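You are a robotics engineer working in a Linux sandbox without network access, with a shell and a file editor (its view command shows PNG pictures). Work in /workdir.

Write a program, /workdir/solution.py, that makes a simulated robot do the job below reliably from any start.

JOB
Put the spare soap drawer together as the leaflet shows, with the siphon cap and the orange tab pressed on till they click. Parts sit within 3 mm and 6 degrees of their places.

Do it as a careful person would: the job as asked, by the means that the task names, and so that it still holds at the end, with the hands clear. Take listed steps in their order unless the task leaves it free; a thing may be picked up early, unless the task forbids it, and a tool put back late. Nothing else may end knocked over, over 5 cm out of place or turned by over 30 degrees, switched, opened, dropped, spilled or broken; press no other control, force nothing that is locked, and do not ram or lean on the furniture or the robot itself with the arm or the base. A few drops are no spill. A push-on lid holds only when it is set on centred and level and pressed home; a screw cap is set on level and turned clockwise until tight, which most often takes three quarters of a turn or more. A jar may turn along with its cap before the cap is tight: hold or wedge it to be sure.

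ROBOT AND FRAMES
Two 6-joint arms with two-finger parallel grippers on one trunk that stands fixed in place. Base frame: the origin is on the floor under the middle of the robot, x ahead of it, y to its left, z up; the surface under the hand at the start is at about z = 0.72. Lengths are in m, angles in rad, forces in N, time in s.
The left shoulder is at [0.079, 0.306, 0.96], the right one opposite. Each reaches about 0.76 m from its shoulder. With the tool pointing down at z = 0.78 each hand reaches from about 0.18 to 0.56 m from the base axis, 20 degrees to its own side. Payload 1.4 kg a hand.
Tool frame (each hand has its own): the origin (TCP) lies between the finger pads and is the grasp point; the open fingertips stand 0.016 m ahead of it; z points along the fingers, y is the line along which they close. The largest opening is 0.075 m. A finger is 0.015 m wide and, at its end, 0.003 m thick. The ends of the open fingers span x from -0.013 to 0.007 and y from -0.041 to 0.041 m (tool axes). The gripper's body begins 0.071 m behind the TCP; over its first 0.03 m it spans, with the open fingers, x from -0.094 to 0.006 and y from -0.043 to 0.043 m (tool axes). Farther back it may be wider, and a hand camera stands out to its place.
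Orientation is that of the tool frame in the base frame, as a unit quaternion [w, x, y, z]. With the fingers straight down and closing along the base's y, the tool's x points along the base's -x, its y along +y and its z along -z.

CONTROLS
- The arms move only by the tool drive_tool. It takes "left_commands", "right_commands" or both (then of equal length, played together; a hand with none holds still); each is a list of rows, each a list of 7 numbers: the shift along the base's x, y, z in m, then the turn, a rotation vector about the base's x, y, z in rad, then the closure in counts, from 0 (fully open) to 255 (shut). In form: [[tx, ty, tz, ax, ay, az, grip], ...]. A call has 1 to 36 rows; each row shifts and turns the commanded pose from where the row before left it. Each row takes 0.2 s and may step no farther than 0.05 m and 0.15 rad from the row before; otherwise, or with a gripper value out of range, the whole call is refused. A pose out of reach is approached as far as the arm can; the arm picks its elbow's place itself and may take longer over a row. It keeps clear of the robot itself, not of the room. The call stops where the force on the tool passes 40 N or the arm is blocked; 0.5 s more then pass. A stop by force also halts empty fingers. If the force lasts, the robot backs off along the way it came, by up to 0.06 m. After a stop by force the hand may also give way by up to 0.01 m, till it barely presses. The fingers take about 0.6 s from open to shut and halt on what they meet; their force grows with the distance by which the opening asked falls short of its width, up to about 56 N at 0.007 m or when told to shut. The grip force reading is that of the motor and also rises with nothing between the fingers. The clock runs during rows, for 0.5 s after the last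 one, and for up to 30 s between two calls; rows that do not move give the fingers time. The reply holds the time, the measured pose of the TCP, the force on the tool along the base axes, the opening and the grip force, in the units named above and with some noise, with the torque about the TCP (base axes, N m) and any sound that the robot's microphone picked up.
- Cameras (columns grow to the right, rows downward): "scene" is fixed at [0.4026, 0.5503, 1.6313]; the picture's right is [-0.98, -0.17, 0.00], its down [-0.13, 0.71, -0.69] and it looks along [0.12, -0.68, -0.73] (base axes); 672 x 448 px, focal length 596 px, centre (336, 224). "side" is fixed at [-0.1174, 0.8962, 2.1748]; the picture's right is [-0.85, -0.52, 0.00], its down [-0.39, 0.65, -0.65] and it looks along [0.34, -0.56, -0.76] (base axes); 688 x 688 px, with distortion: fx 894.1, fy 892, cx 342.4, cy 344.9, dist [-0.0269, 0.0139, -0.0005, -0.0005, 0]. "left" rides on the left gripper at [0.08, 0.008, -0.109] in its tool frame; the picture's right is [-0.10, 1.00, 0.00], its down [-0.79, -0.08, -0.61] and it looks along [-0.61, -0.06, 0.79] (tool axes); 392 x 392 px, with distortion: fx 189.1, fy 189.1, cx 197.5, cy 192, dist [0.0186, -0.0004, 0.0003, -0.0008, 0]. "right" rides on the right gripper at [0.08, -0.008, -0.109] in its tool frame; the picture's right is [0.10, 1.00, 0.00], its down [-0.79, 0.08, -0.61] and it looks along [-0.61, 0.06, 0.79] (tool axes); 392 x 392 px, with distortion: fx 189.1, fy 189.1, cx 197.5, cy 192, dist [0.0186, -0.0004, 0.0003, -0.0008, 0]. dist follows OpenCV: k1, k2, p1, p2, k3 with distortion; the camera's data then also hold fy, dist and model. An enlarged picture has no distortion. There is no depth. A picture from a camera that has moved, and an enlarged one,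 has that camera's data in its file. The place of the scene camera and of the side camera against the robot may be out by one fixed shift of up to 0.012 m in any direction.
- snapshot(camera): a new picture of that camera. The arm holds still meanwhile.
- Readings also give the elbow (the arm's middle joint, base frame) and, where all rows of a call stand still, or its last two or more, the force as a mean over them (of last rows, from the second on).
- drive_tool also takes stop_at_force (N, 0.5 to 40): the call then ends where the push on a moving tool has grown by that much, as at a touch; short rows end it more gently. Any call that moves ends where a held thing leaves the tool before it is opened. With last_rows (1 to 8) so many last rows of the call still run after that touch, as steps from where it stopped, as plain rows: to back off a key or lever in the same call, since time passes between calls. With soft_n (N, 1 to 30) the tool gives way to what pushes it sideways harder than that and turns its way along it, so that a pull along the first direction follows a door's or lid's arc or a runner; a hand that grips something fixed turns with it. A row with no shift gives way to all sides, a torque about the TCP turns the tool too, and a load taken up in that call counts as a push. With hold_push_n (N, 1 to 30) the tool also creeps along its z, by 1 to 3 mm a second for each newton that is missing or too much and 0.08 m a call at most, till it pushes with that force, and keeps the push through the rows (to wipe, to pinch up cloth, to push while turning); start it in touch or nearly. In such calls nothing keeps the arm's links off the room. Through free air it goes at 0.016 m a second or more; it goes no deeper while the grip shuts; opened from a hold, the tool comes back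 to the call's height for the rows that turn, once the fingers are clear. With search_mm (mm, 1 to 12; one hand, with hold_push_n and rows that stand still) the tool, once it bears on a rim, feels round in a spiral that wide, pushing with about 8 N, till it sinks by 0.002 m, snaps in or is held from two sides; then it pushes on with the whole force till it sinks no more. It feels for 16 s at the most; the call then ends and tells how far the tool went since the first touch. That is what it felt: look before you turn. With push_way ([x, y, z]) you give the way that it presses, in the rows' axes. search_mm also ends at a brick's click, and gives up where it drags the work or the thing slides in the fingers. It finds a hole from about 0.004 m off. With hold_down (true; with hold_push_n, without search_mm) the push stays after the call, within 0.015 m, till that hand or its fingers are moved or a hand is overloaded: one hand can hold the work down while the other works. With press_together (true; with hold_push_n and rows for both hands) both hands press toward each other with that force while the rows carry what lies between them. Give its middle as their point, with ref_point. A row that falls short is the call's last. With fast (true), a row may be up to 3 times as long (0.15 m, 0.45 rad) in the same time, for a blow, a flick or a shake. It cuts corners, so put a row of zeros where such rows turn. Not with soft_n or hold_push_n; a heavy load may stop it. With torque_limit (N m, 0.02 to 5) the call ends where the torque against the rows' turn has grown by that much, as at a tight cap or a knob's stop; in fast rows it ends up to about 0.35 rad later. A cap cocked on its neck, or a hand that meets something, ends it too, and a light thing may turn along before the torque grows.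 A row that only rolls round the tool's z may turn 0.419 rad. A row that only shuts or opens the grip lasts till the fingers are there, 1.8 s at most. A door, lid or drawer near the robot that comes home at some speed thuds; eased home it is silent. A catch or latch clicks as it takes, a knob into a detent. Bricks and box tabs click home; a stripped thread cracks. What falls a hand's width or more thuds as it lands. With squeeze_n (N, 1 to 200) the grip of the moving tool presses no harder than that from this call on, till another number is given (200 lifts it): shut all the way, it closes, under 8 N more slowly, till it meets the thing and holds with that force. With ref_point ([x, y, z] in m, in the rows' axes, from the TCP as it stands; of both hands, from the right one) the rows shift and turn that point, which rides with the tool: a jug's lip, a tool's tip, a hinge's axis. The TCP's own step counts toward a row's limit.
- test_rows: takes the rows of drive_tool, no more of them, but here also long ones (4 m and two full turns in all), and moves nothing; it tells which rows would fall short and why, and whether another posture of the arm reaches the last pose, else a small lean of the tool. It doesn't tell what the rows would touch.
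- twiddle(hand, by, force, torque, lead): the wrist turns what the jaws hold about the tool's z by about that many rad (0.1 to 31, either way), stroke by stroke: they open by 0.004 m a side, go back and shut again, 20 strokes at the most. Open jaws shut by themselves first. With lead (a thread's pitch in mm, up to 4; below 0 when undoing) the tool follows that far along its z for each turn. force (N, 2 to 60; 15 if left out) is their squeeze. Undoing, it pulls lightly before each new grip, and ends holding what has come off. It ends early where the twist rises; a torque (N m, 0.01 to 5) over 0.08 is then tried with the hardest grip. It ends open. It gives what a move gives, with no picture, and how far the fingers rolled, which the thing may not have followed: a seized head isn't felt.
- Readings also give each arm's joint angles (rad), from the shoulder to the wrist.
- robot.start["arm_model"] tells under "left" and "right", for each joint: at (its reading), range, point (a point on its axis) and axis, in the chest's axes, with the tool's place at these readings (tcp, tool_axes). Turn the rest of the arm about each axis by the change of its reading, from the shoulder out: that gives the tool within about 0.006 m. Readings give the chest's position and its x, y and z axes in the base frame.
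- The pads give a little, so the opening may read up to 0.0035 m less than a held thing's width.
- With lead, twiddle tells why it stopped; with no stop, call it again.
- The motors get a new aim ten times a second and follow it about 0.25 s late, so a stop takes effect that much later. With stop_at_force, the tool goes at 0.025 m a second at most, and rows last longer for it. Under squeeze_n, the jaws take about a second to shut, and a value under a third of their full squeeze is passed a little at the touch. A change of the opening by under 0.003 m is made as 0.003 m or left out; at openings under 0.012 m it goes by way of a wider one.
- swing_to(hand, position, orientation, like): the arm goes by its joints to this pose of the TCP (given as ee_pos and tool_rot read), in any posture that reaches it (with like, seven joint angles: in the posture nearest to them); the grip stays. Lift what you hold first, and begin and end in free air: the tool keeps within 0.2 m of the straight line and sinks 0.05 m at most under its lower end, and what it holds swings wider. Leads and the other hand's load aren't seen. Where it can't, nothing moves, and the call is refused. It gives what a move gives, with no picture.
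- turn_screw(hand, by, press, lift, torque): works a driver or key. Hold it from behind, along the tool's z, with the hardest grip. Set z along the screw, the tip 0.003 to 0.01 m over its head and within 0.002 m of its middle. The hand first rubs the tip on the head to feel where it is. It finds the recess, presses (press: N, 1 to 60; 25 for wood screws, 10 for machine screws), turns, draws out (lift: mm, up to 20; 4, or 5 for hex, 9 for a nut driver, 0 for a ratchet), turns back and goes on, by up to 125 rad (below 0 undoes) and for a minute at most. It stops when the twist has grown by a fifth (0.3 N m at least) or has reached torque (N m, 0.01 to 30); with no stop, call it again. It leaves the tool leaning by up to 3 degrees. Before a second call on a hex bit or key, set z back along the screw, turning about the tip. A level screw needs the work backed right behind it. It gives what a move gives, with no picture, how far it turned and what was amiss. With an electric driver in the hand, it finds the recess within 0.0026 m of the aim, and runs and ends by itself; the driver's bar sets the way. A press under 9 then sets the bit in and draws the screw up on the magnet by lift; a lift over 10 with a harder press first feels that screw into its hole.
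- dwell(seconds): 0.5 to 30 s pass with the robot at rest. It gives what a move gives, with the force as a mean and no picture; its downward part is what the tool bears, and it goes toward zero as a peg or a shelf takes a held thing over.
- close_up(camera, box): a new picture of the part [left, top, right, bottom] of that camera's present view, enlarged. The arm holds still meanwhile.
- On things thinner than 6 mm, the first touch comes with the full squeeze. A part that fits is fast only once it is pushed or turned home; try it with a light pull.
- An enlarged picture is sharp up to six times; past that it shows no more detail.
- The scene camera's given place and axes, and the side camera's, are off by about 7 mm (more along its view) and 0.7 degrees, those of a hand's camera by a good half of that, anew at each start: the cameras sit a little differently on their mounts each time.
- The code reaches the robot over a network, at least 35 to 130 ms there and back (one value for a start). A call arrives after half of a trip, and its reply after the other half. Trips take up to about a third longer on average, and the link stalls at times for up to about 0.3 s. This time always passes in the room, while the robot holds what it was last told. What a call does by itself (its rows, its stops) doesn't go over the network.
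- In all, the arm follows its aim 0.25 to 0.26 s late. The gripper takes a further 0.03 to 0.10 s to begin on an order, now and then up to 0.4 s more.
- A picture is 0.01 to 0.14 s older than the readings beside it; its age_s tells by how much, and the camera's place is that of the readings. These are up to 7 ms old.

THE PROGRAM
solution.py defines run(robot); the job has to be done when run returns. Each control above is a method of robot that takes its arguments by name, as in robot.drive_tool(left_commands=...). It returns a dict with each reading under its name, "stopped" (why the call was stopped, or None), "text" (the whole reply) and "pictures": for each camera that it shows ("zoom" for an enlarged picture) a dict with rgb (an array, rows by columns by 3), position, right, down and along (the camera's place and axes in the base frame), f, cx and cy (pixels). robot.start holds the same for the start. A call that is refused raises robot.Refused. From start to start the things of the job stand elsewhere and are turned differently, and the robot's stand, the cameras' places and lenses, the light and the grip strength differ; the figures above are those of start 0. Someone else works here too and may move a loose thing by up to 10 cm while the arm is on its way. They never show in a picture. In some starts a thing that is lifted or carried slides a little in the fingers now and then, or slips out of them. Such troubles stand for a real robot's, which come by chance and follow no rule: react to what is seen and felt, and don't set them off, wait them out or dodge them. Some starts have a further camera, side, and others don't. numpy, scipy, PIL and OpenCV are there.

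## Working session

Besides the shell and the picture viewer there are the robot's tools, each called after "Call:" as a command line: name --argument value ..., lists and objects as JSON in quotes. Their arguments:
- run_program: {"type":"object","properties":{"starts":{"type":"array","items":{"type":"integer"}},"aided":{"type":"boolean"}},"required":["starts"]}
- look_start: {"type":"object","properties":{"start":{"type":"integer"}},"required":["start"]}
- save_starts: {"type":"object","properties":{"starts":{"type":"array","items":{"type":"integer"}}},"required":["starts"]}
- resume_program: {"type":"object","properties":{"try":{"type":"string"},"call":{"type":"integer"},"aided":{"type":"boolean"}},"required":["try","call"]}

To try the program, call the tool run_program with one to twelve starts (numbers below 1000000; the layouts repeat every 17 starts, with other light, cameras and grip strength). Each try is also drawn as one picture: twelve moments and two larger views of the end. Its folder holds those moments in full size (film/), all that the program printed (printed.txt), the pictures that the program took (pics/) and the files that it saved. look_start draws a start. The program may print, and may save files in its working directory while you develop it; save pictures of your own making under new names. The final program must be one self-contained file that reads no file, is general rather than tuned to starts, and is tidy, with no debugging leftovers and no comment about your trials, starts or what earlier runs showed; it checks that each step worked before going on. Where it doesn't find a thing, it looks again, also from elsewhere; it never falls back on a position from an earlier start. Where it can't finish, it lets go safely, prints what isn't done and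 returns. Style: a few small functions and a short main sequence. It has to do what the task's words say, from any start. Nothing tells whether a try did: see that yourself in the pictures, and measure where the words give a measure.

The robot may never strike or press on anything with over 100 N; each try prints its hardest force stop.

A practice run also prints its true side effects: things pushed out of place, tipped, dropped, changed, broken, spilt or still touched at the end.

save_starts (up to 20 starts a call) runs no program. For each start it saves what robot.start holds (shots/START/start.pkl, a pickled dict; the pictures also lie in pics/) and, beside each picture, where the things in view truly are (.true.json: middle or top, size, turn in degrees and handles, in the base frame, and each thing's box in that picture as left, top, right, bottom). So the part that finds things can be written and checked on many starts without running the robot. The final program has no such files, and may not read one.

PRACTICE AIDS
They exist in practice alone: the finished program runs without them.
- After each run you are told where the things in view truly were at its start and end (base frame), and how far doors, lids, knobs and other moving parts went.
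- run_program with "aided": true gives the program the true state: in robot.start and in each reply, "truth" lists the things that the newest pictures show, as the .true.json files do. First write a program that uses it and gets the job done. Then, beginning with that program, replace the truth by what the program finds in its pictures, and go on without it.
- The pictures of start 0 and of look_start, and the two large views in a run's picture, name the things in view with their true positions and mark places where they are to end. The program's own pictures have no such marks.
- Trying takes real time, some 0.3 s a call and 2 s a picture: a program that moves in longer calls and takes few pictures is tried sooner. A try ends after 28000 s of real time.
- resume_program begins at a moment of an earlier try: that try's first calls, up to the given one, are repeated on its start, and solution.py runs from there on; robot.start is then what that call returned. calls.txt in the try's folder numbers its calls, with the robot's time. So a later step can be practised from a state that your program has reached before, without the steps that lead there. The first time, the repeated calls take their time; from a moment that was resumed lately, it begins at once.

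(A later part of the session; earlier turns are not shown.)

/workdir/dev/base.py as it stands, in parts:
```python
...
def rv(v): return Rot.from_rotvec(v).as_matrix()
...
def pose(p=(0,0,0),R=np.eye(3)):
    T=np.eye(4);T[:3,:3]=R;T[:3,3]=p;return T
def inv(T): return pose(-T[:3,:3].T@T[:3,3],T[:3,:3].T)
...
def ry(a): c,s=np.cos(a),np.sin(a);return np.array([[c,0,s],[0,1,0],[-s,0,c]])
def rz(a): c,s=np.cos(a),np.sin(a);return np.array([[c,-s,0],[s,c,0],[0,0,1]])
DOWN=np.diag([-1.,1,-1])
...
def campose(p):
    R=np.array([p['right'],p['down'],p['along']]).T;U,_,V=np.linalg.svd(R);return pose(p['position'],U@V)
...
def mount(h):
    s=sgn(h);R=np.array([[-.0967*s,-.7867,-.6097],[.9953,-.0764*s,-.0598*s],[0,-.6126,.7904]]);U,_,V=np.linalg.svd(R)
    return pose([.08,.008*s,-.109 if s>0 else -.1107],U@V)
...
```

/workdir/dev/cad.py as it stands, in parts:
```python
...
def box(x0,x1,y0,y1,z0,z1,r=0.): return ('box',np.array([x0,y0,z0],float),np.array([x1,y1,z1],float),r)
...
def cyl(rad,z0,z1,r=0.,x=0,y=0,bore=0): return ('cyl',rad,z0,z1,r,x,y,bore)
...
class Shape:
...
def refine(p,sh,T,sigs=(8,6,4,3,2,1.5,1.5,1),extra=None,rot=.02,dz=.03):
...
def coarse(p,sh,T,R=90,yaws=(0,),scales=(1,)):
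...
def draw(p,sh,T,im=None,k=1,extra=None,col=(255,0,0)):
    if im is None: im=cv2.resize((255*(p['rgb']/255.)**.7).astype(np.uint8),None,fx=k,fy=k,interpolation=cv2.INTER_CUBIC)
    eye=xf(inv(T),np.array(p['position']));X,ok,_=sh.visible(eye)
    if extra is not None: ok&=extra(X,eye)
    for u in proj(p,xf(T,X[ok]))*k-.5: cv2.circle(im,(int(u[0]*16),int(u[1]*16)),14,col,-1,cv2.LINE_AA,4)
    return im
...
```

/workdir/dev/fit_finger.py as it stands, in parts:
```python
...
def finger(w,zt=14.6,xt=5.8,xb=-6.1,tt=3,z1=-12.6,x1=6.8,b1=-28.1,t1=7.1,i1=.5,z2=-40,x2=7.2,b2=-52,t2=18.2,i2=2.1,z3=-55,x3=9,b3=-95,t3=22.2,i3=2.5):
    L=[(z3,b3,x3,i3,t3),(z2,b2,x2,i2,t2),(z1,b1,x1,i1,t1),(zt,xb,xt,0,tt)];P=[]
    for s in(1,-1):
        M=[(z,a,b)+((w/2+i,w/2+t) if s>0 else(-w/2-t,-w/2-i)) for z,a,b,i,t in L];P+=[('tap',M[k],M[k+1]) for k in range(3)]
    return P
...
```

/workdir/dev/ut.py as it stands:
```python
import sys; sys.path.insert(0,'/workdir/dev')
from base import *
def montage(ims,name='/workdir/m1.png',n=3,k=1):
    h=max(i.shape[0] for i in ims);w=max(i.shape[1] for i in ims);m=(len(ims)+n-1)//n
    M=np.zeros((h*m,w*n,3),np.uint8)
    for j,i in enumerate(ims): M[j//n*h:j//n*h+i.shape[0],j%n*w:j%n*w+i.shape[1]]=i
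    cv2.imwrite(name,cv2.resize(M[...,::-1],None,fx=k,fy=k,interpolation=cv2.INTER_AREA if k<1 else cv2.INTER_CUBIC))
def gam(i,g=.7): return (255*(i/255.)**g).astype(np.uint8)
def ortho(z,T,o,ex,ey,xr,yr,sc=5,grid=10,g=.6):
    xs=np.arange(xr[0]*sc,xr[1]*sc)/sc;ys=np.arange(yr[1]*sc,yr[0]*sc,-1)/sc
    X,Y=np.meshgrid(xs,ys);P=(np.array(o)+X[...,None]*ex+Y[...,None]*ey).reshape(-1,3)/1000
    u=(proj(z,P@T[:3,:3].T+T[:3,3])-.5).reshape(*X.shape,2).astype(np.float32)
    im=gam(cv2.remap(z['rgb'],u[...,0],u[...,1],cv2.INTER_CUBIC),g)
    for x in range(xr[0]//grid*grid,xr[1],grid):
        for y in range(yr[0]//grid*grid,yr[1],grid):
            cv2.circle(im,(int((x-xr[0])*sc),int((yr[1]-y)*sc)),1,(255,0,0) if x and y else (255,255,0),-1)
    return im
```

```bash
cd /workdir; cat dev/exp5.py; cat showtruth.py; ls runs/002_start4/pics runs/003_start4/pics | head -40; python3 showtruth.py 0 2>/dev/null | head -30; cat shots/0/pics/000_scene.true.json | head -c 2500
```

```text
def run(robot):
    r=robot.start;h='right';C=[tool(r,h)]
    th={t['name']:t for t in r['truth']};g=th['liquid gate'];a=np.radians(g['yaw']);B=np.array(g['centre'])+rz(a)@[.170,-.2205,-.03]
    def show(tag,r):
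        T=tool(r,h);q=joints(r,h);print(tag,'t%.1f'%r['clock'],T[:3,3],'dp',((C[0][:3,3]-T[:3,3])*1000).round(1),'dq',np.degrees(ik(h,C[0])-q).round(1),'F',r[h+'_wrist_force'],r[h+'_wrist_torque'],r['stopped'])
    def go(q1,still=3,step=.05,grip=255):
        q0=ik(h,C[0]);n=int(np.abs(q1-q0).max()/step)+1;rows=[]
        for f in np.arange(1,n+1)/n:
            T=fk(h,q0+f*(q1-q0));rows.append(list(np.r_[T[:3,3]-C[0][:3,3],rlog(T[:3,:3]@C[0][:3,:3].T)])+[grip]);C[0]=T
        rows+=[[0]*6+[grip]]*still
        for k in range(0,len(rows),36): r=robot.drive_tool(**{h+'_commands':rows[k:k+36]})
        return r
    R=rz(a+.3)@ry(-.75)@DOWN;P=B+rz(a)@[.035,-.006,.05]
    show('hover',go(ik(h,pose(P+[0,0,.1],R))));show('hover',go(ik(h,pose(P+[0,0,.03],R))))
    show('touch',go(ik(h,pose(P+[0,0,.003],R)),step=.01))
    q0=ik(h,C[0]);K=np.array([80,80,80,10,10,10.])
    for F in(3,6,10,15,20,25,30):
        r=go(q0+jac(h,q0)[:3].T@[0,0,-F]/K,step=.03);show('F%d'%F,r)
        if r['stopped']: print(r['text']);break
    r=robot.drive_tool(right_commands=[[0]*6+[255]]*3);show('still',r)
    show('back',go(q0));show('up',go(ik(h,pose(P+[0,0,.06],R))))
    G=pose(P+[-.02,0,.08],R);r=robot.swing_to(hand=h,position=list(G[:3,3]),orientation=quat(R));C[0]=G;show('swing',r);print(r['text'][:100])
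    r=robot.drive_tool(right_commands=[[0]*6+[255]]*3);show('still',r)
    for d in(.02,-.04,.02): show('z',go(ik(h,pose(C[0][:3,3]+[0,0,d],R)),step=.01))
    print(robot.test_rows(right_commands=[[.3,0,0,0,0,0,255]])['text'])
    show('touch',go(ik(h,pose(P+[0,0,.012],R)),step=.01))
    for k in range(2):
        r=robot.drive_tool(right_commands=[[0]*6+[255]]*15,hold_push_n=25,push_way=[0,0,-1]);show('hold',r)
    print(r['text'][:300])
    r=robot.drive_tool(right_commands=[[0]*6+[255]]*3);show('still',r)
    show('up',go(ik(h,pose(P+[0,0,.08],R))))
import json,glob,pickle
for s in range(17):
    d={}
    for f in glob.glob(f'shots/{s}/pics/*.true.json'):
        for t in json.load(open(f))['things']: d[t['name']]=t
    st=pickle.load(open(f'shots/{s}/start.pkl','rb'))
    print('==',s,len(st['pictures']),st['pictures']['scene']['position'],st['pictures']['scene']['f'],st['left_ee_pos'],st['right_ee_pos'])
    print('; '.join('%s %s %s'%(k.split()[-1],t.get('centre',t),t.get('yaw')) for k,t in sorted(d.items())))
runs/002_start4/pics:
000_left.json
000_left.png
000_right.json
000_right.png
000_scene.json
000_scene.png
000_side.json
000_side.png
001_zoom.json
001_zoom.png
002_zoom.json
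002_zoom.png
003_zoom.json
003_zoom.png
004_zoom.json
004_zoom.png
005_zoom.json
005_zoom.png
006_zoom.json
006_zoom.png
007_zoom.json
007_zoom.png
008_zoom.json
008_zoom.png
009_zoom.json
009_zoom.png

runs/003_start4/pics:
000_left.json
000_left.png
000_right.json
000_right.png
000_scene.json
000_scene.png
000_side.json
000_side.png
== 0 4 [0.4026 0.5503 1.6313] 596.2 [0.299, 0.396, 0.9583] [0.3133, -0.2779, 0.9951]
panel [0.671, 0.129, 0.763] 162.0; gate [0.496, 0.041, 0.759] -13.0; sieve [0.622, 0.008, 0.76] -51.0; tab [0.505, -0.331, 0.736] -41.0; cap [0.548, -0.398, 0.737] 24.0; board [0.555, -0.198, 0.732] -103.0; body [0.614, -0.211, 0.758] -103.0; cup [0.536, -0.501, 0.757] -158.0; grid [0.398, -0.499, 0.74] 130.0
== 1 4 [0.1522 0.4678 1.7234] 615.4 [0.2658, 0.4626, 0.9565] [0.2594, -0.4623, 0.9581]
door [-0.107, -0.692, 0.999] None; panel [0.479, 0.118, 0.763] -69.0; gate [0.495, 0.229, 0.759] 5.0; sieve [0.592, 0.152, 0.76] -20.0; tab [0.508, -0.282, 0.736] -140.0; cap [0.446, -0.013, 0.733] 133.0; cup [0.523, -0.101, 0.757] -70.0; grid [0.544, -0.372, 0.74] -125.0
== 2 4 [0.8016 0.7315 1.3768] 615.4 [0.2758, 0.4477, 1.0188] [0.3642, -0.2326, 0.9595]
panel [0.616, 0.077, 0.763] -176.0; gate [0.456, 0.194, 0.759] -11.0; sieve [0.657, 0.25, 0.76] 99.0; tab [0.335, -0.158, 0.736] 93.0; cap [0.467, -0.193, 0.737] 63.0; board [0.521, -0.043, 0.732] -101.0; body [0.58, -0.055, 0.758] -101.0; cup [0.528, -0.263, 0.757] -5.0; grid [0.38, -0.42, 0.74] -88.0
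== 3 4 [0.7894 0.6048 1.3811] 516.2 [0.3327, 0.2138, 0.9598] [0.2769, -0.4372, 0.9567]
panel [0.471, 0.258, 0.763] 78.0; gate [0.339, 0.218, 0.759] 3.0; sieve [0.275, 0.325, 0.76] -174.0; tab [0.33, -0.089, 0.736] 159.0; cap [0.44, -0.368, 0.737] 20.0; board [0.46, 0.004, 0.732] -87.0; body [0.52, 0.007, 0.758] -87.0; cup [0.429, -0.156, 0.757] 32.0; grid [0.323, -0.337, 0.736] 96.0
== 4 4 [ 0.1282 -0.3981  1.684 ] 514.6 [0.2292, 0.4979, 1.0033] [0.29, -0.4223, 0.958]
panel [0.525, 0.363, 0.763] 82.0; gate [0.347, 0.318, 0.759] 9.0; sieve [0.295, 0.393, 0.76] -63.0; tab [0.537, -0.031, 0.736] 36.0; cap [0.594, -0.164, 0.737] -7.0; cup [0.554, -0.282, 0.757] -163.0; grid [0.438, -0.281, 0.74] 136.0
== 5 4 [0.4927 0.8383 1.4241] 615.4 [0.254, 0.4734, 1.0051] [0.2686, -0.4518, 0.9567]
panel [0.541, 0.238, 0.763] -77.0; gate [0.459, 0.148, 0.759] 13.0; sieve [0.506, 0.03, 0.76] -54.0; tab [0.617, -0.16, 0.736] 64.0; cap [0.744, -0.268, 0.737] 51.0; cup [0.454, -0.052, 0.757] -169.0; grid [0.541, -0.409, 0.74] 154.0
== 6 4 [0.4578 0.7606 1.4151] 569.0 [0.2715, 0.4524, 0.9573] [0.2872, -0.1687, 0.9885]
panel [0.566, 0.231, 0.763] 102.0; gate [0.387, 0.181, 0.759] -7.0; sieve [0.539, 0.091, 0.76] -51.0; tab [0.287, -0.07, 0.734] 66.0; cap [0.374, -0.14, 0.737] -40.0; board [0.468, -0.052, 0.732] -97.0; body [0.528, -0.059, 0.758] -97.0; cup [0.43, -0.404, 0.757] -36.0; grid [0.262, -0.397, 0.74] -174.0
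== 7 4 [0.6371 0.6308 1.4949] 461.3 [0.3432, 0.1987, 0.9606] [0.3021, -0.1391, 0.9595]
panel [0.584, 0.273, 0.763] -106.0; gate [0.413, 0.263, 0.759] 9.0; sieve [0.452, 0.143, 0.76] 84.0; tab [0.593, -0.191, 0.736] 52.0; cap [0.466, 0.034, 0.737] -160.0; board [0.557, 0.064, 0.732] -81.0; body [0.617, 0.074, 0.758] -81.0; cup [0.522, -0.299, 0.757] -148.0; grid [0.438, -0.06, 0.74] -142.0
== 8 4 [0.0876 0.382  1.6864] 440.6 [0.2677, 0.4536, 0.9564] [0.2549, -0.472, 0.9574]
panel [0.647, 0.144, 0.763] 177.0; gate [0.46, 0.171, 0.759] -5.0; sieve [0.635, 0.273, 0.76] -141.0; tab [0.426, -0.071, 0.736] -20.0; cap [0.372, -0.458, 0.737] -104.0; cup [0.452, -0.299, 0.757] 118.0; grid [0.553, -0.339, 0.74] -14.0
== 9 4 [0.5836 0.6444 1.4378] 481.4 [0.3499, 0.182, 0.9599] [0.3093, -0.1231, 0.9837]
panel [0.542, 0.272, 0.763] 69.0; gate [0.415, 0.258, 0.759] -3.0; sieve [0.448, 0.173, 0.76] -42.0; tab [0.399, -0.014, 0.736] 179.0; cap [0.537, 0.137, 0.737] -109.0; board [0.512, 0.032, 0.732] -93.0; body [0.572, 0.029, 0.758] -93.0; cup [0.551, -0.233, 0.757] 119.0; grid [0.431, -0.285, 0.74] 100.0
== 10 4 [0.0406 0.969  1.5573] 615.4 [0.3028, 0.1336, 1.018] [0.2687, -0.4508, 0.9578]
panel [0.522, 0.282, 0.763] 100.0; gate [0.389, 0.216, 0.759] -10.0; sieve [0.367, 0.314, 0.76] -63.0; tab [0.346, -0.13, 0.736] 139.0; cap [0.379, 0.109, 0.737] -59.0; board [0.461, -0.019, 0.732] -100.0; body [0.52, -0.029, 0.758] -100.0; cup [0.453, -0.217, 0.757] 62.0; grid [0.277, -0.425, 0.737] 71.0
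== 11 4 [0.3246 0.5414 1.6311] 615.4 [0.2954, 0.4051, 0.959] [0.2162, -0.5122, 0.9578]
panel [0.64, 0.099, 0.763] -104.0; gate [0.506, 0.093, 0.759] -13.0; sieve [0.704, 0.108, 0.76] 55.0; tab [0.531, -0.443, 0.736] -124.0; cap [0.454, -0.121, 0.737] -128.0; cup [0.507, -0.324, 0.757] -96.0; grid [0.416, -0.424, 0.74] -68.0
== 12 4 [0.5237 0.7988 1.3355] 508.5 [0.2953, 0.2618, 0.9595] [0.2958, -0.4118, 0.9562]
panel [0.51, 0.352, 0.763] 106.0; gate [0.366, 0.251, 0.759] 3.0; sieve [0.327, 0.352, 0.76] -144.0; tab [0.31, 0.057, 0.734] 91.0; cap [0.359, -0.04, 0.737] 93.0; board [0.487, 0.037, 0.732] -87.0; body [0.547, 0.04, 0.758] -87.0; cup [0.542, -0.142, 0.757] 76.0; grid [0.524, -0.31, 0.74] -162.0
== 13 4 [0.3716 0.657  1.4145] 505.1 [0.3069, 0.1273, 0.9605] [0.2623, -0.4617, 0.958]
panel [0.554, 0.298, 0.763] 18.0; gate [0.519, 0.142, 0.759] -12.0; sieve [0.503, 0.013, 0.76] -113.0; tab [0.426, -0.076, 0.736] -98.0; cap [0.551, 0.054, 0.737] 162.0; board [0.582, -0.096, 0.732] -102.0; cup [0.472, -0.232, 0.757] -175.0; grid [0.511, -0.456, 0.74] 92.0
== 14 4 [0.0832 0.3637 1.6734] 395.7 [0.2944, 0.4062, 0.9813] [0.2132, -0.5075, 1.0251]
panel [0.517, 0.219, 0.763] -165.0; gate [0.497, 0.073, 0.759] -4.0; sieve [0.455, -0.045, 0.76] 117.0; tab [0.399, -0.372, 0.734] -124.0; cap [0.628, -0.323, 0.737] 24.0; cup [0.577, -0.447, 0.757] -98.0; grid [0.594, -0.378, 0.74] 86.0
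{"time_s": 0.0, "things": [{"name": "liquid gate", "centre": [0.496, 0.041, 0.759], "size": [0.054, 0.012, 0.061], "yaw": -13.0, "tilt": 0, "foot_top_z": [0.729, 0.79], "box": [326, 347, 357, 374]}, {"name": "powder sieve", "centre": [0.622, 0.008, 0.76], "size": [0.041, 0.05, 0.063], "yaw": -51.0, "tilt": 0, "foot_top_z": [0.729, 0.792], "box": [253, 316, 291, 358]}, {"name": "softener cup", "centre": [0.536, -0.501, 0.757], "size": [0.049, 0.09, 0.056], "yaw": -158.0, "tilt": 0, "foot_top_z": [0.729, 0.785], "box": [350, 129, 381, 175]}, {"name": "softener grid", "centre": [0.398, -0.499, 0.74], "size": [0.049, 0.09, 0.022], "yaw": 130.0, "tilt": 0, "foot_top_z": [0.729, 0.751], "box": [402, 153, 447, 180]}, {"name": "drawer front panel", "centre": [0.671, 0.129, 0.763], "size": [0.18, 0.034, 0.068], "yaw": 162.0, "tilt": 0, "foot_top_z": [0.729, 0.797], "box": [167, 360, 271, 436]}, {"name": "siphon cap", "centre": [0.548, -0.398, 0.737], "size": [0.016, 0.016, 0.041], "yaw": 24.0, "tilt": 90, "foot_top_z": [0.729, 0.745], "box": [342, 183, 362, 194]}, {"name": "release tab", "centre": [0.505, -0.331, 0.736], "size": [0.028, 0.038, 0.014], "yaw": -41.0, "tilt": 0, "foot_top_z": [0.729, 0.743], "box": [356, 203, 379, 222]}, {"name": "soap drawer board", "centre": [0.555, -0.198, 0.732], "size": [0.84, 0.34, 0.025], "yaw": -103.0, "tilt": 0, "foot_top_z": [0.72, 0.745], "box": [132, 121, 469, 448]}, {"name": "soap drawer body", "centre": [0.614, -0.211, 0.758], "size": [0.16, 0.19, 0.058], "yaw": -103.0, "tilt": 0, "foot_top_z": [0.729, 0.787], "box": [240, 195, 364, 295]}]}
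```

View /workdir/start0/pics/000_scene.png

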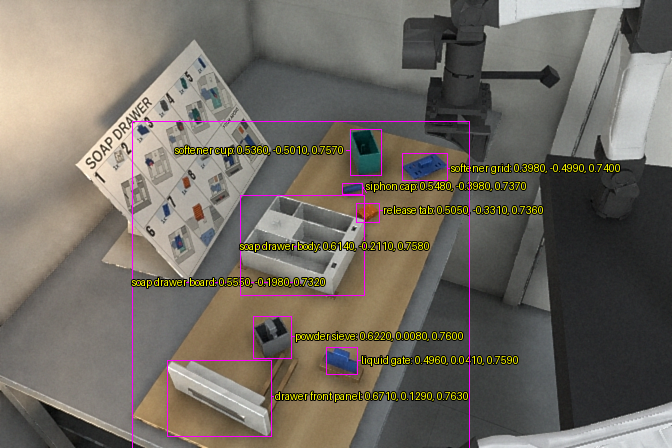

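```bash
cd /workdir; cat > /tmp/a.py <<'E'
import sys; sys.path.insert(0,'/workdir/dev')
from ut import *
import glob
fs=sorted(glob.glob('runs/002_start4/pics/*zoom.png'))
ims=[cv2.imread(f)[...,::-1] for f in fs]
print([i.shape for i in ims])
montage([cv2.resize(i,None,fx=.6,fy=.6) for i in ims],n=3)
E
python3 /tmp/a.py
```

```text
[(448, 672, 3), (448, 672, 3), (448, 672, 3), (448, 672, 3), (448, 672, 3), (448, 672, 3), (448, 672, 3), (448, 672, 3), (448, 672, 3)]
```

View /workdir/m1.png

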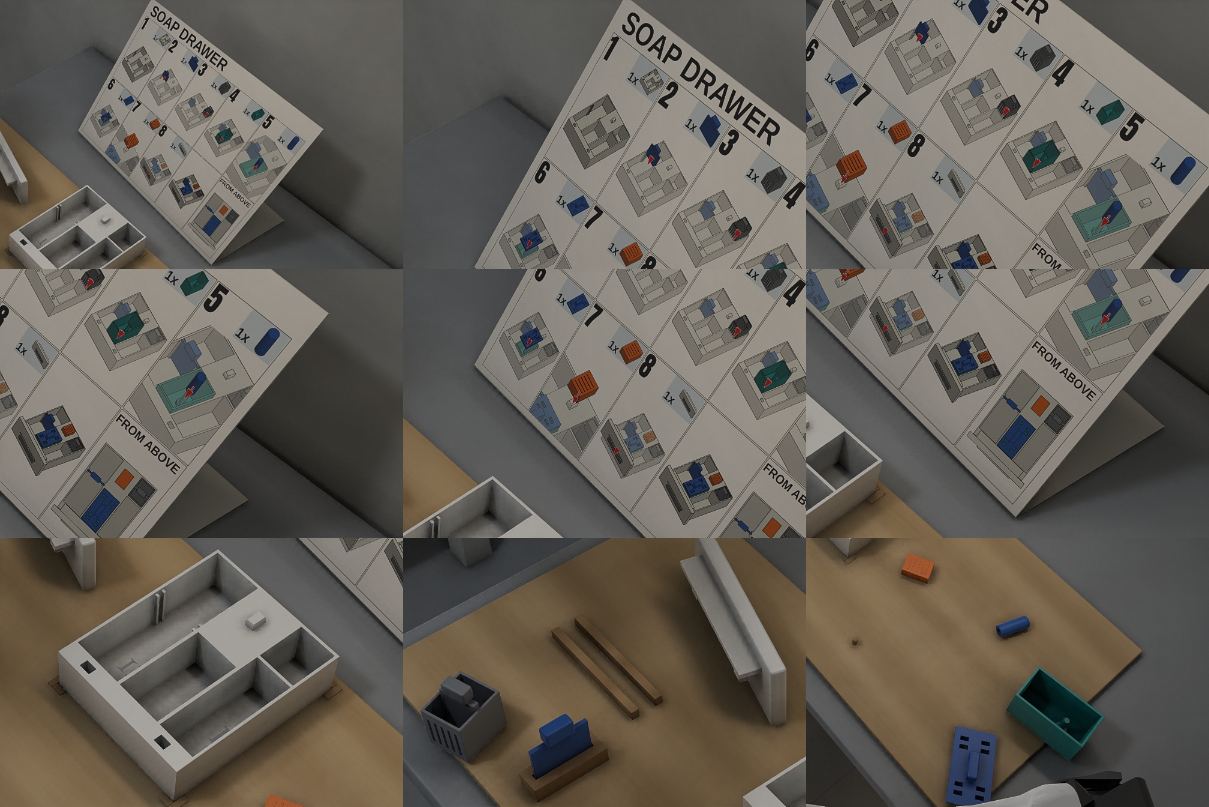

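```bash
cd /workdir; cat > /tmp/a.py <<'E'
import sys; sys.path.insert(0,'/workdir/dev')
from ut import *
import glob,json
fs=sorted(glob.glob('runs/002_start4/pics/*zoom.png'))
P=[]
for f in fs:
    j=json.load(open(f[:-3]+'json'));j['rgb']=cv2.imread(f)[...,::-1];P.append(j)
print(P[0].keys())
# leaflet corners in picture 0 (approx, from montage /0.6)
c0=np.array([[150,0],[323,129],[213,264],[79,130]])/.6
def H(a,b):
    Ka=np.array([[a['f'],0,a['cx']],[0,a['f'],a['cy']],[0,0,1]]);Kb=np.array([[b['f'],0,b['cx']],[0,b['f'],b['cy']],[0,0,1]])
    return Kb@campose(b)[:3,:3].T@campose(a)[:3,:3]@np.linalg.inv(Ka)
W,Hh=1500,1100
G=cv2.getPerspectiveTransform(np.float32([[0,0],[W,0],[W,Hh],[0,Hh]]),np.float32(c0))
out=np.zeros((Hh,W,3),np.uint8)
for k in (0,1,4,5,2,3):
    im=cv2.warpPerspective(np.ascontiguousarray(P[k]['rgb']),H(P[0],P[k])@G,(W,Hh),flags=cv2.INTER_CUBIC|cv2.WARP_INVERSE_MAP)
    m=cv2.erode((im.sum(2)>0).astype(np.uint8),np.ones((9,9)))>0;out[m]=im[m]
cv2.imwrite('m1.png',gam(out,.6)[...,::-1])
E
python3 /tmp/a.py
```

```text
dict_keys(['position', 'right', 'down', 'along', 'f', 'cx', 'cy', 'age_s', 'rgb'])
```

View /workdir/m1.png

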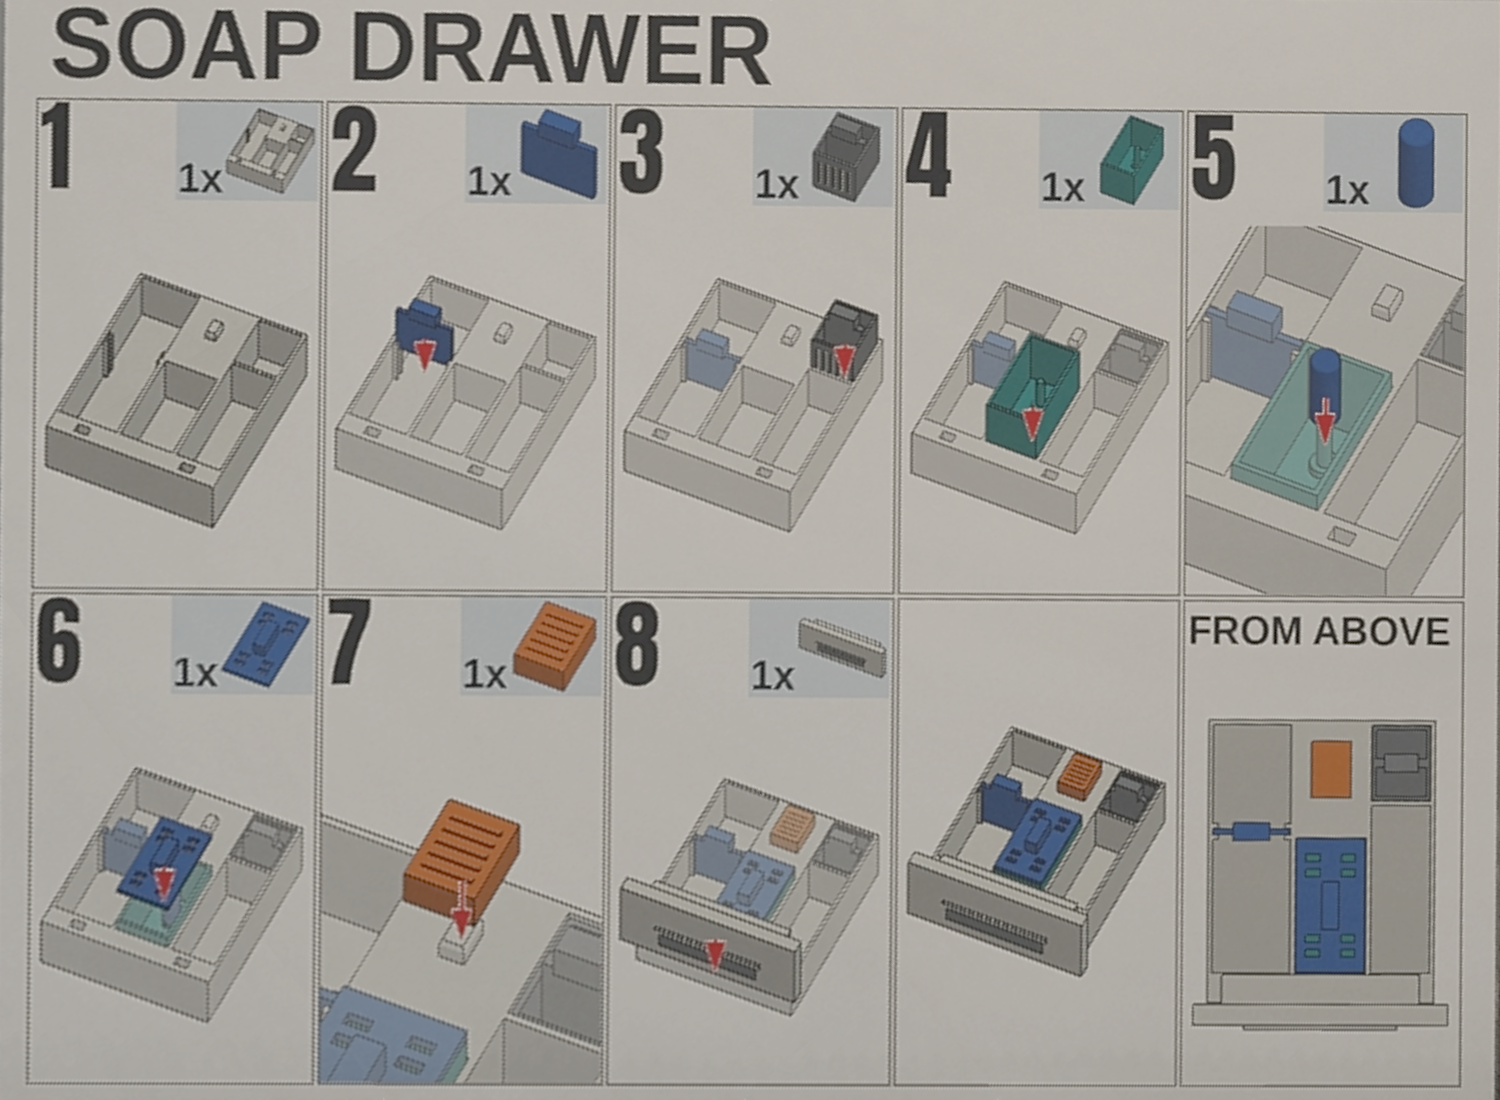

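```bash
cd /workdir; cat dev/zl.py dev/fit_parts.py dev/calib0.py; cat > /tmp/a.py <<'E'
import sys; sys.path.insert(0,'/workdir/dev')
from ut import *
from cad import *
import json
ims=[]
for s in range(17):
    st=pickle.load(open(f'shots/{s}/start.pkl','rb'))
    for c in('scene',):
        th={t['name']:t for t in json.load(open(f'shots/{s}/pics/000_{c}.true.json'))['things']}
        if 'powder sieve' not in th: continue
        t=th['powder sieve'];p=st['pictures'][c];b=t['box'];cx,cy=(b[0]+b[2])/2,(b[1]+b[3])/2
        e=rz(-np.radians(t['yaw']))@(p['position']-np.array(t['centre']))
        im=cv2.warpAffine(gam(p['rgb'],.5),np.array([[.25,0,cx-30],[0,.25,cy-30]]),(240,240),flags=cv2.INTER_CUBIC|cv2.WARP_INVERSE_MAP)
        cv2.putText(im,'%d az %.0f'%(s,np.degrees(np.arctan2(e[1],e[0]))),(5,20),0,.6,(255,0,0),2);ims.append(im)
montage(ims,n=6)
E
python3 /tmp/a.py
```

```text
import sys; sys.path.insert(0,'/workdir/dev')
from base import *
import glob
Z=[]
for s in [2,3,5,12,14,16]:
    th,out=pickle.load(open(f'/workdir/runs/004_start{s}/zooms.pkl','rb'))
    th={k.split()[-1]:t for k,t in th.items()}
    for cam,k,z in out: Z.append((s,cam,k,z,th))
def montage(ims,name,n=3,w=None):
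    h=max(i.shape[0] for i in ims);w=max(i.shape[1] for i in ims);m=(len(ims)+n-1)//n
    M=np.zeros((h*m,w*n,3),np.uint8)
    for j,i in enumerate(ims): M[j//n*h:j//n*h+i.shape[0],j%n*w:j%n*w+i.shape[1]]=i
    cv2.imwrite(name,M[...,::-1])
def crop(z,c,size,out=400):
    u=proj(z,c)[0];s=size*z['f']/np.linalg.norm(np.array(c)-z['position'])/out
    A=np.array([[s,0,u[0]-s*out/2],[0,s,u[1]-s*out/2]])
    return cv2.warpAffine(z['rgb'],A,(out,out),flags=cv2.INTER_CUBIC|cv2.WARP_INVERSE_MAP)
def get(s,cam,k): return [(z,th) for a,b,c,z,th in Z if (a,b,c)==(s,cam,k)][0]
def gam(i): return (255*(i/255.)**.7).astype(np.uint8)
def ortho(z,T,o,ex,ey,xr,yr,sc=5,grid=10):
    xs=np.arange(xr[0]*sc,xr[1]*sc)/sc;ys=np.arange(yr[1]*sc,yr[0]*sc,-1)/sc
    X,Y=np.meshgrid(xs,ys);P=(np.array(o)+X[...,None]*ex+Y[...,None]*ey).reshape(-1,3)/1000
    u=(proj(z,P@T[:3,:3].T+T[:3,3])-.5).reshape(*X.shape,2).astype(np.float32)
    im=gam(cv2.remap(z['rgb'],u[...,0],u[...,1],cv2.INTER_CUBIC))
    for x in range(xr[0]//grid*grid,xr[1],grid):
        for y in range(yr[0]//grid*grid,yr[1],grid):
            cv2.circle(im,(int((x-xr[0])*sc),int((yr[1]-y)*sc)),1,(255,0,0) if x and y else (255,255,0),-1)
    return im
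from shapes0 import *
import shapes0
from zl import montage
V=pickle.load(open('parts0.pkl','rb'));ims=[]
for name in sys.argv[1:]:
    f=getattr(shapes0,name);par=defaults(f);sh=Shape(f(),1.2);views=[]
    for s,cam,k,z,T,t in V:
        if k!=name or t['tilt'] or abs(t['foot_top_z'][0]-.729)>.0015: continue
        if name=='panel': T=T@pose([0,-.003,0])
        T=coarse(z,sh,T,R=30,yaws=(-.02,0,.02));C=np.array(z['position']);T[:3,3]=C+(T[:3,3]-C)*C[2]/(C[2]-T[2,3])
        T,sc=refine(z,sh,T,rot=.003,dz=.0005);print(s,cam,round(sc,2),end='; ')
        if sc>.2: views.append((z,T))
    par,views=fitparams(f,par,[k for k in par if k not in {'sieve':['h1'],'cup':['h'],'grid':['h1'],'gate':['h1'],'tab':['h'],'panel':['h']}[name]],views,1.2,(5,4,3,2,1.5,1,1),rot=.003,dz=.0007,z0=0)
    if name=='gate': print([T[:3,3] for p,T in views])
    sh=Shape(f(**par),1.2);ims+=[around(draw(p,sh,T,k=2),p,xf(T,sh.P.mean(0)),np.linalg.norm(np.ptp(sh.P,axis=0))*1.05,2,500) for p,T in views[2:9:3]]
montage(ims,'/workdir/m1.png',3)
from shapes0 import *
from zl import Z
sh=Shape(body());out=[];D={}
for s,cam,k,z,th in Z:
    if k!='body': continue
    g=th['gate'];a=np.radians(g['yaw']);T0=pose(np.array(g['centre'])+rz(a)@[.171,-.219,-.03],rz(a-np.pi/2))
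    T=coarse(z,sh,T0,yaws=(-.015,0,.015),scales=(.99,1,1.01));T,sc=refine(z,sh,T,rot=.012);D[s,cam]=(inv(T),inv(T0))
for s,cam,k,z,th in Z:
    if k=='body': continue
    t=th[k];out.append((s,cam,k,recam(z,D[s,cam][0]),D[s,cam][1]@pose(t['centre'][:2]+[.729],rz(np.radians(t['yaw']))),t))
pickle.dump(out,open('parts0.pkl','wb'))
```

View /workdir/m1.png

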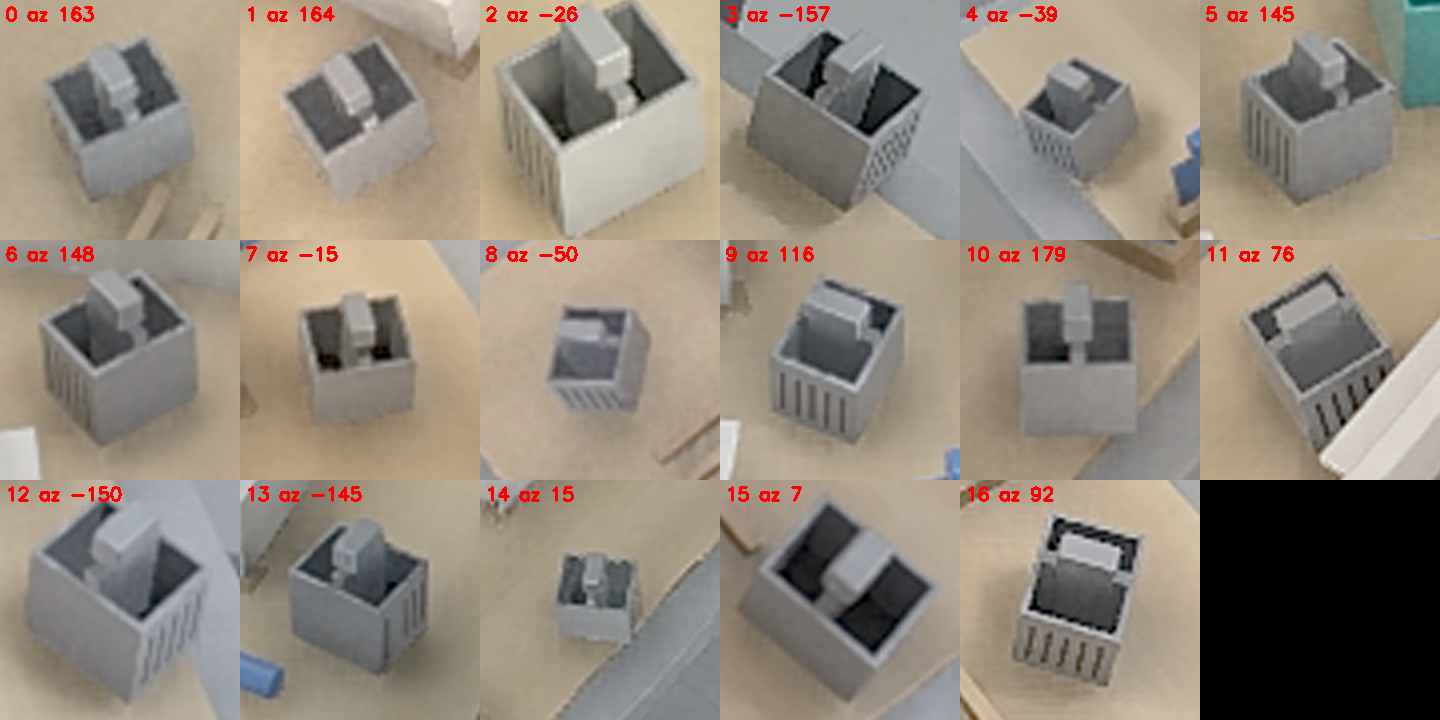

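```bash
cd /workdir; cat dev/exp3.py; cat > /tmp/a.py <<'E'
import sys; sys.path.insert(0,'/workdir/dev')
from ut import *
o=pickle.load(open('runs/005_start5/grip.pkl','rb'))
print([(t,c) for t,c,p,r in o])
ims=[gam(p['rgb'],.5) for t,c,p,r in o if not t.startswith('own')]
montage([cv2.resize(i,None,fx=300/i.shape[0],fy=300/i.shape[0],interpolation=cv2.INTER_AREA)[:,:450] for i in ims][:20],n=4)
E
python3 /tmp/a.py
```

```text
def run(robot):
    r=robot.start;C={h:tool(r,h) for h in('left','right')};out=[];grip={'left':0,'right':0}
    def go(G,g=None):
        if g is not None: grip.update(g)
        d={h:np.r_[G[h][:3,3]-C[h][:3,3],rlog(G[h][:3,:3]@C[h][:3,:3].T)] for h in G}
        n=int(max(max(np.linalg.norm(x[:3])/.03,np.linalg.norm(x[3:])/.12) for x in d.values()))+1
        r=robot.drive_tool(**{h+'_commands':[list(d[h]/n)+[grip[h]]]*n+[[0]*6+[grip[h]]]*4 for h in G});C.update(G);print(r['stopped'],r['left_grip_width'],r['right_grip_width']);return r
    def snap(tag,cam,box=None):
        q=robot.snapshot(camera=cam) if box is None else robot.close_up(camera=cam,box=box)
        out.append((tag,cam,q['pictures'][cam if box is None else 'zoom'],{k:v for k,v in q.items() if k not in('pictures','text')}))
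    def fixed(tag,h,r):
        c=(tool(r,h)@[-.02,0,-.05,1])[:3]
        for cam in('scene','side'):
            p=robot.start['pictures'][cam];H,W=p['rgb'].shape[:2];u=proj(p,c)[0];hh=.11*p['f']/np.linalg.norm(c-p['position']);hw=hh*W/H
            u=np.clip(u,[hw,hh],[W-hw,H-hh]);snap(tag,cam,[int(u[0]-hw),int(u[1]-hh),int(u[0]+hw),int(u[1]+hh)])
    for g in(0,128,200,255):
        r=go({'right':pose([.45,-.1,.86],rz(.4)@ry(-.4)@DOWN),'left':pose([.2,.5,.95],DOWN)},{'right':g,'left':g})
        for h in('left','right'):
            snap('own%d'%g,h);snap('ownz%d'%g,h,[97,100,297,300])
        if g in(0,255): fixed('a%d'%g,'right',r)
    for a in(1.2,2.1,-.5,-1.3):
        r=go({'right':pose([.48,-.1,.88],rz(.4)@ry(-.6)@rz(a-.4)@DOWN)},{'right':128});fixed('b%.1f'%a,'right',r)
    r=go({'right':pose([.55,-.1,.95],rz(.4)@ry(-1.57)@DOWN)},{'right':128});fixed('c','right',r)
    r=go({'right':pose([.55,-.1,.95],rz(.4)@ry(-1.57)@rz(1.57)@DOWN)},{'right':128});fixed('d','right',r)
    pickle.dump(out,open('grip.pkl','wb'))
[('own0', 'left'), ('ownz0', 'left'), ('own0', 'right'), ('ownz0', 'right'), ('a0', 'scene'), ('a0', 'side'), ('own128', 'left'), ('ownz128', 'left'), ('own128', 'right'), ('ownz128', 'right'), ('own200', 'left'), ('ownz200', 'left'), ('own200', 'right'), ('ownz200', 'right'), ('own255', 'left'), ('ownz255', 'left'), ('own255', 'right'), ('ownz255', 'right'), ('a255', 'scene'), ('a255', 'side'), ('b1.2', 'scene'), ('b1.2', 'side'), ('b2.1', 'scene'), ('b2.1', 'side'), ('b-0.5', 'scene'), ('b-0.5', 'side'), ('b-1.3', 'scene'), ('b-1.3', 'side'), ('c', 'scene'), ('c', 'side'), ('d', 'scene'), ('d', 'side')]
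```

View /workdir/m1.png

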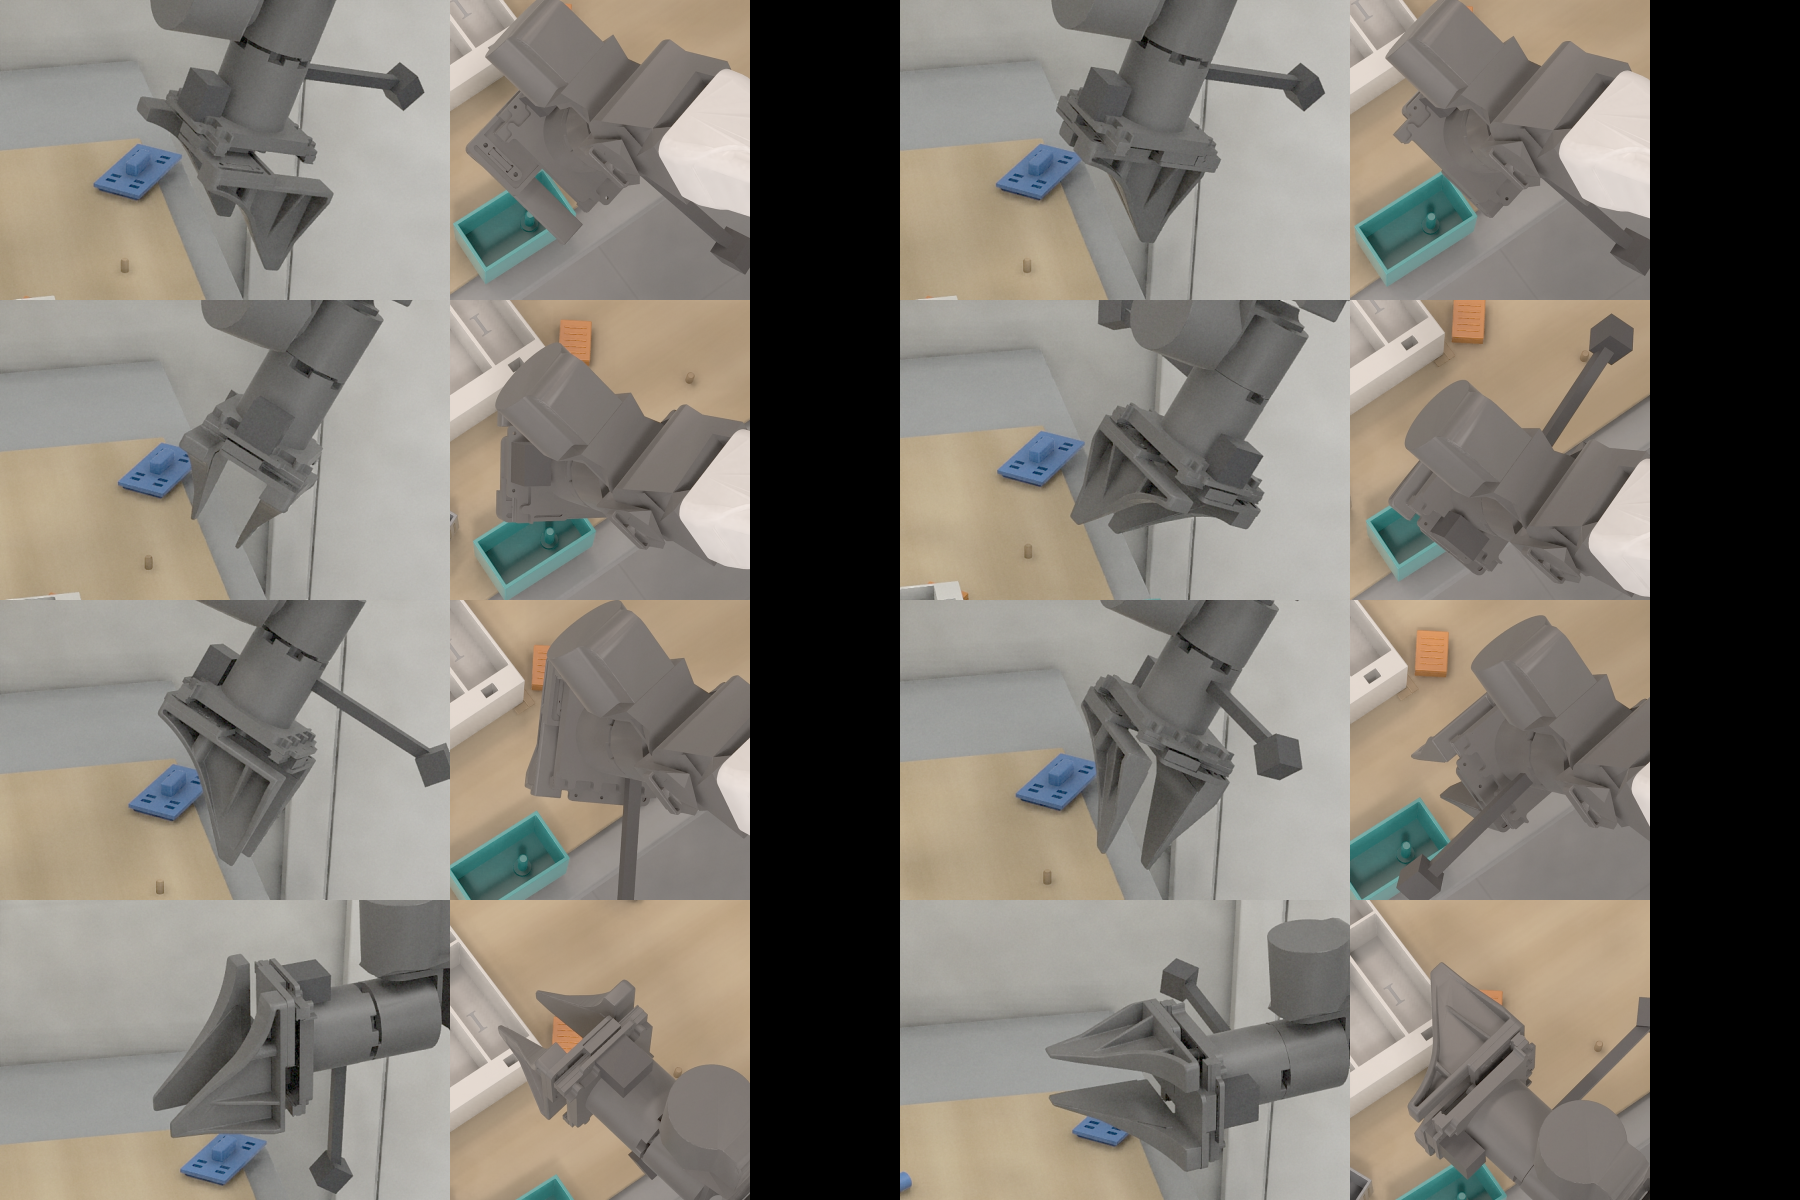

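```bash
cd /workdir/dev; cat > /tmp/a.py <<'E'
import sys; sys.path.insert(0,'/workdir/dev')
from ut import *
from cad import *
from fit_finger import finger
o=pickle.load(open('../runs/005_start5/grip.pkl','rb'))
print(open('../runs/005_start5/calls.txt').read()[:600])
par=dict(zt=15.2,xb=-6,xt=5.6,z1=-11.7,b1=-28.7,x1=6.3,i1=.7,t1=7.3,b2=-54.8,x2=6.1,i2=2.7,t2=19.5,x3=6.6,i3=3.4,t3=25.1)
G={'a0':(pose([.45,-.1,.86],rz(.4)@ry(-.4)@DOWN),74.9),'a255':(pose([.45,-.1,.86],rz(.4)@ry(-.4)@DOWN),0),'c':(pose([.55,-.1,.95],rz(.4)@ry(-1.57)@DOWN),37.1),'d':(pose([.55,-.1,.95],rz(.4)@ry(-1.57)@rz(1.57)@DOWN),37.1)}
for a in(2.1,-.5,-1.3): G['b%.1f'%a]=(pose([.48,-.1,.88],rz(.4)@ry(-.6)@rz(a-.4)@DOWN),37.1)
ims=[]
for t,c,p,r in o:
    if c!='scene' or t not in G or t=='b2.1': continue
    T,w=G[t];sh=Shape(finger(w,**par)+[cyl(28.5,-150,-76,0,-44,0),box(-94,6,-43,43,-76,-70)],2,caps=False)
    best=(-1,)
    for a in(-.06,0,.06):
      for b in(-.06,0,.06):
        T1=coarse(p,sh,T@pose(R=rv([a,b,0])),R=60,scales=(.985,1,1.015));T1,s=refine(p,sh,T1,rot=.05)
        if s>best[0]: best=(s,T1)
    s,T=best;im=draw(p,sh,T)
    im=draw(p,Shape([box(-12,12,-12,12,-12,12)],2),T@mount('right'),im,col=(0,255,0));ims.append(im);print(t,s)
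montage(ims,n=2)
E
python3 /tmp/a.py
```

```text
1 4.2 s drive_tool
2 4.4 s snapshot
3 4.5 s close_up
4 4.6 s snapshot
5 4.8 s close_up
6 4.9 s close_up
7 5.0 s close_up
8 6.9 s drive_tool
9 7.0 s snapshot
10 7.2 s close_up
11 7.3 s snapshot
12 7.5 s close_up
13 9.3 s drive_tool
14 9.4 s snapshot
15 9.6 s close_up
16 9.7 s snapshot
17 9.9 s close_up
18 11.7 s drive_tool
19 11.8 s snapshot
20 12.0 s close_up
21 12.1 s snapshot
22 12.3 s close_up
23 12.4 s close_up
24 12.6 s close_up
25 15.4 s drive_tool
26 15.6 s close_up
27 15.7 s close_up
28 18.8 s drive_tool
29 18.9 s close_up
30 19.1 s close_up
31 24.9 s drive_tool
32 25.1 s close_up
33 2
a0 0.4952269
a255 0.55566275
b-0.5 0.5798765
b-1.3 0.61402756
c 0.59419733
d 0.6151564
```

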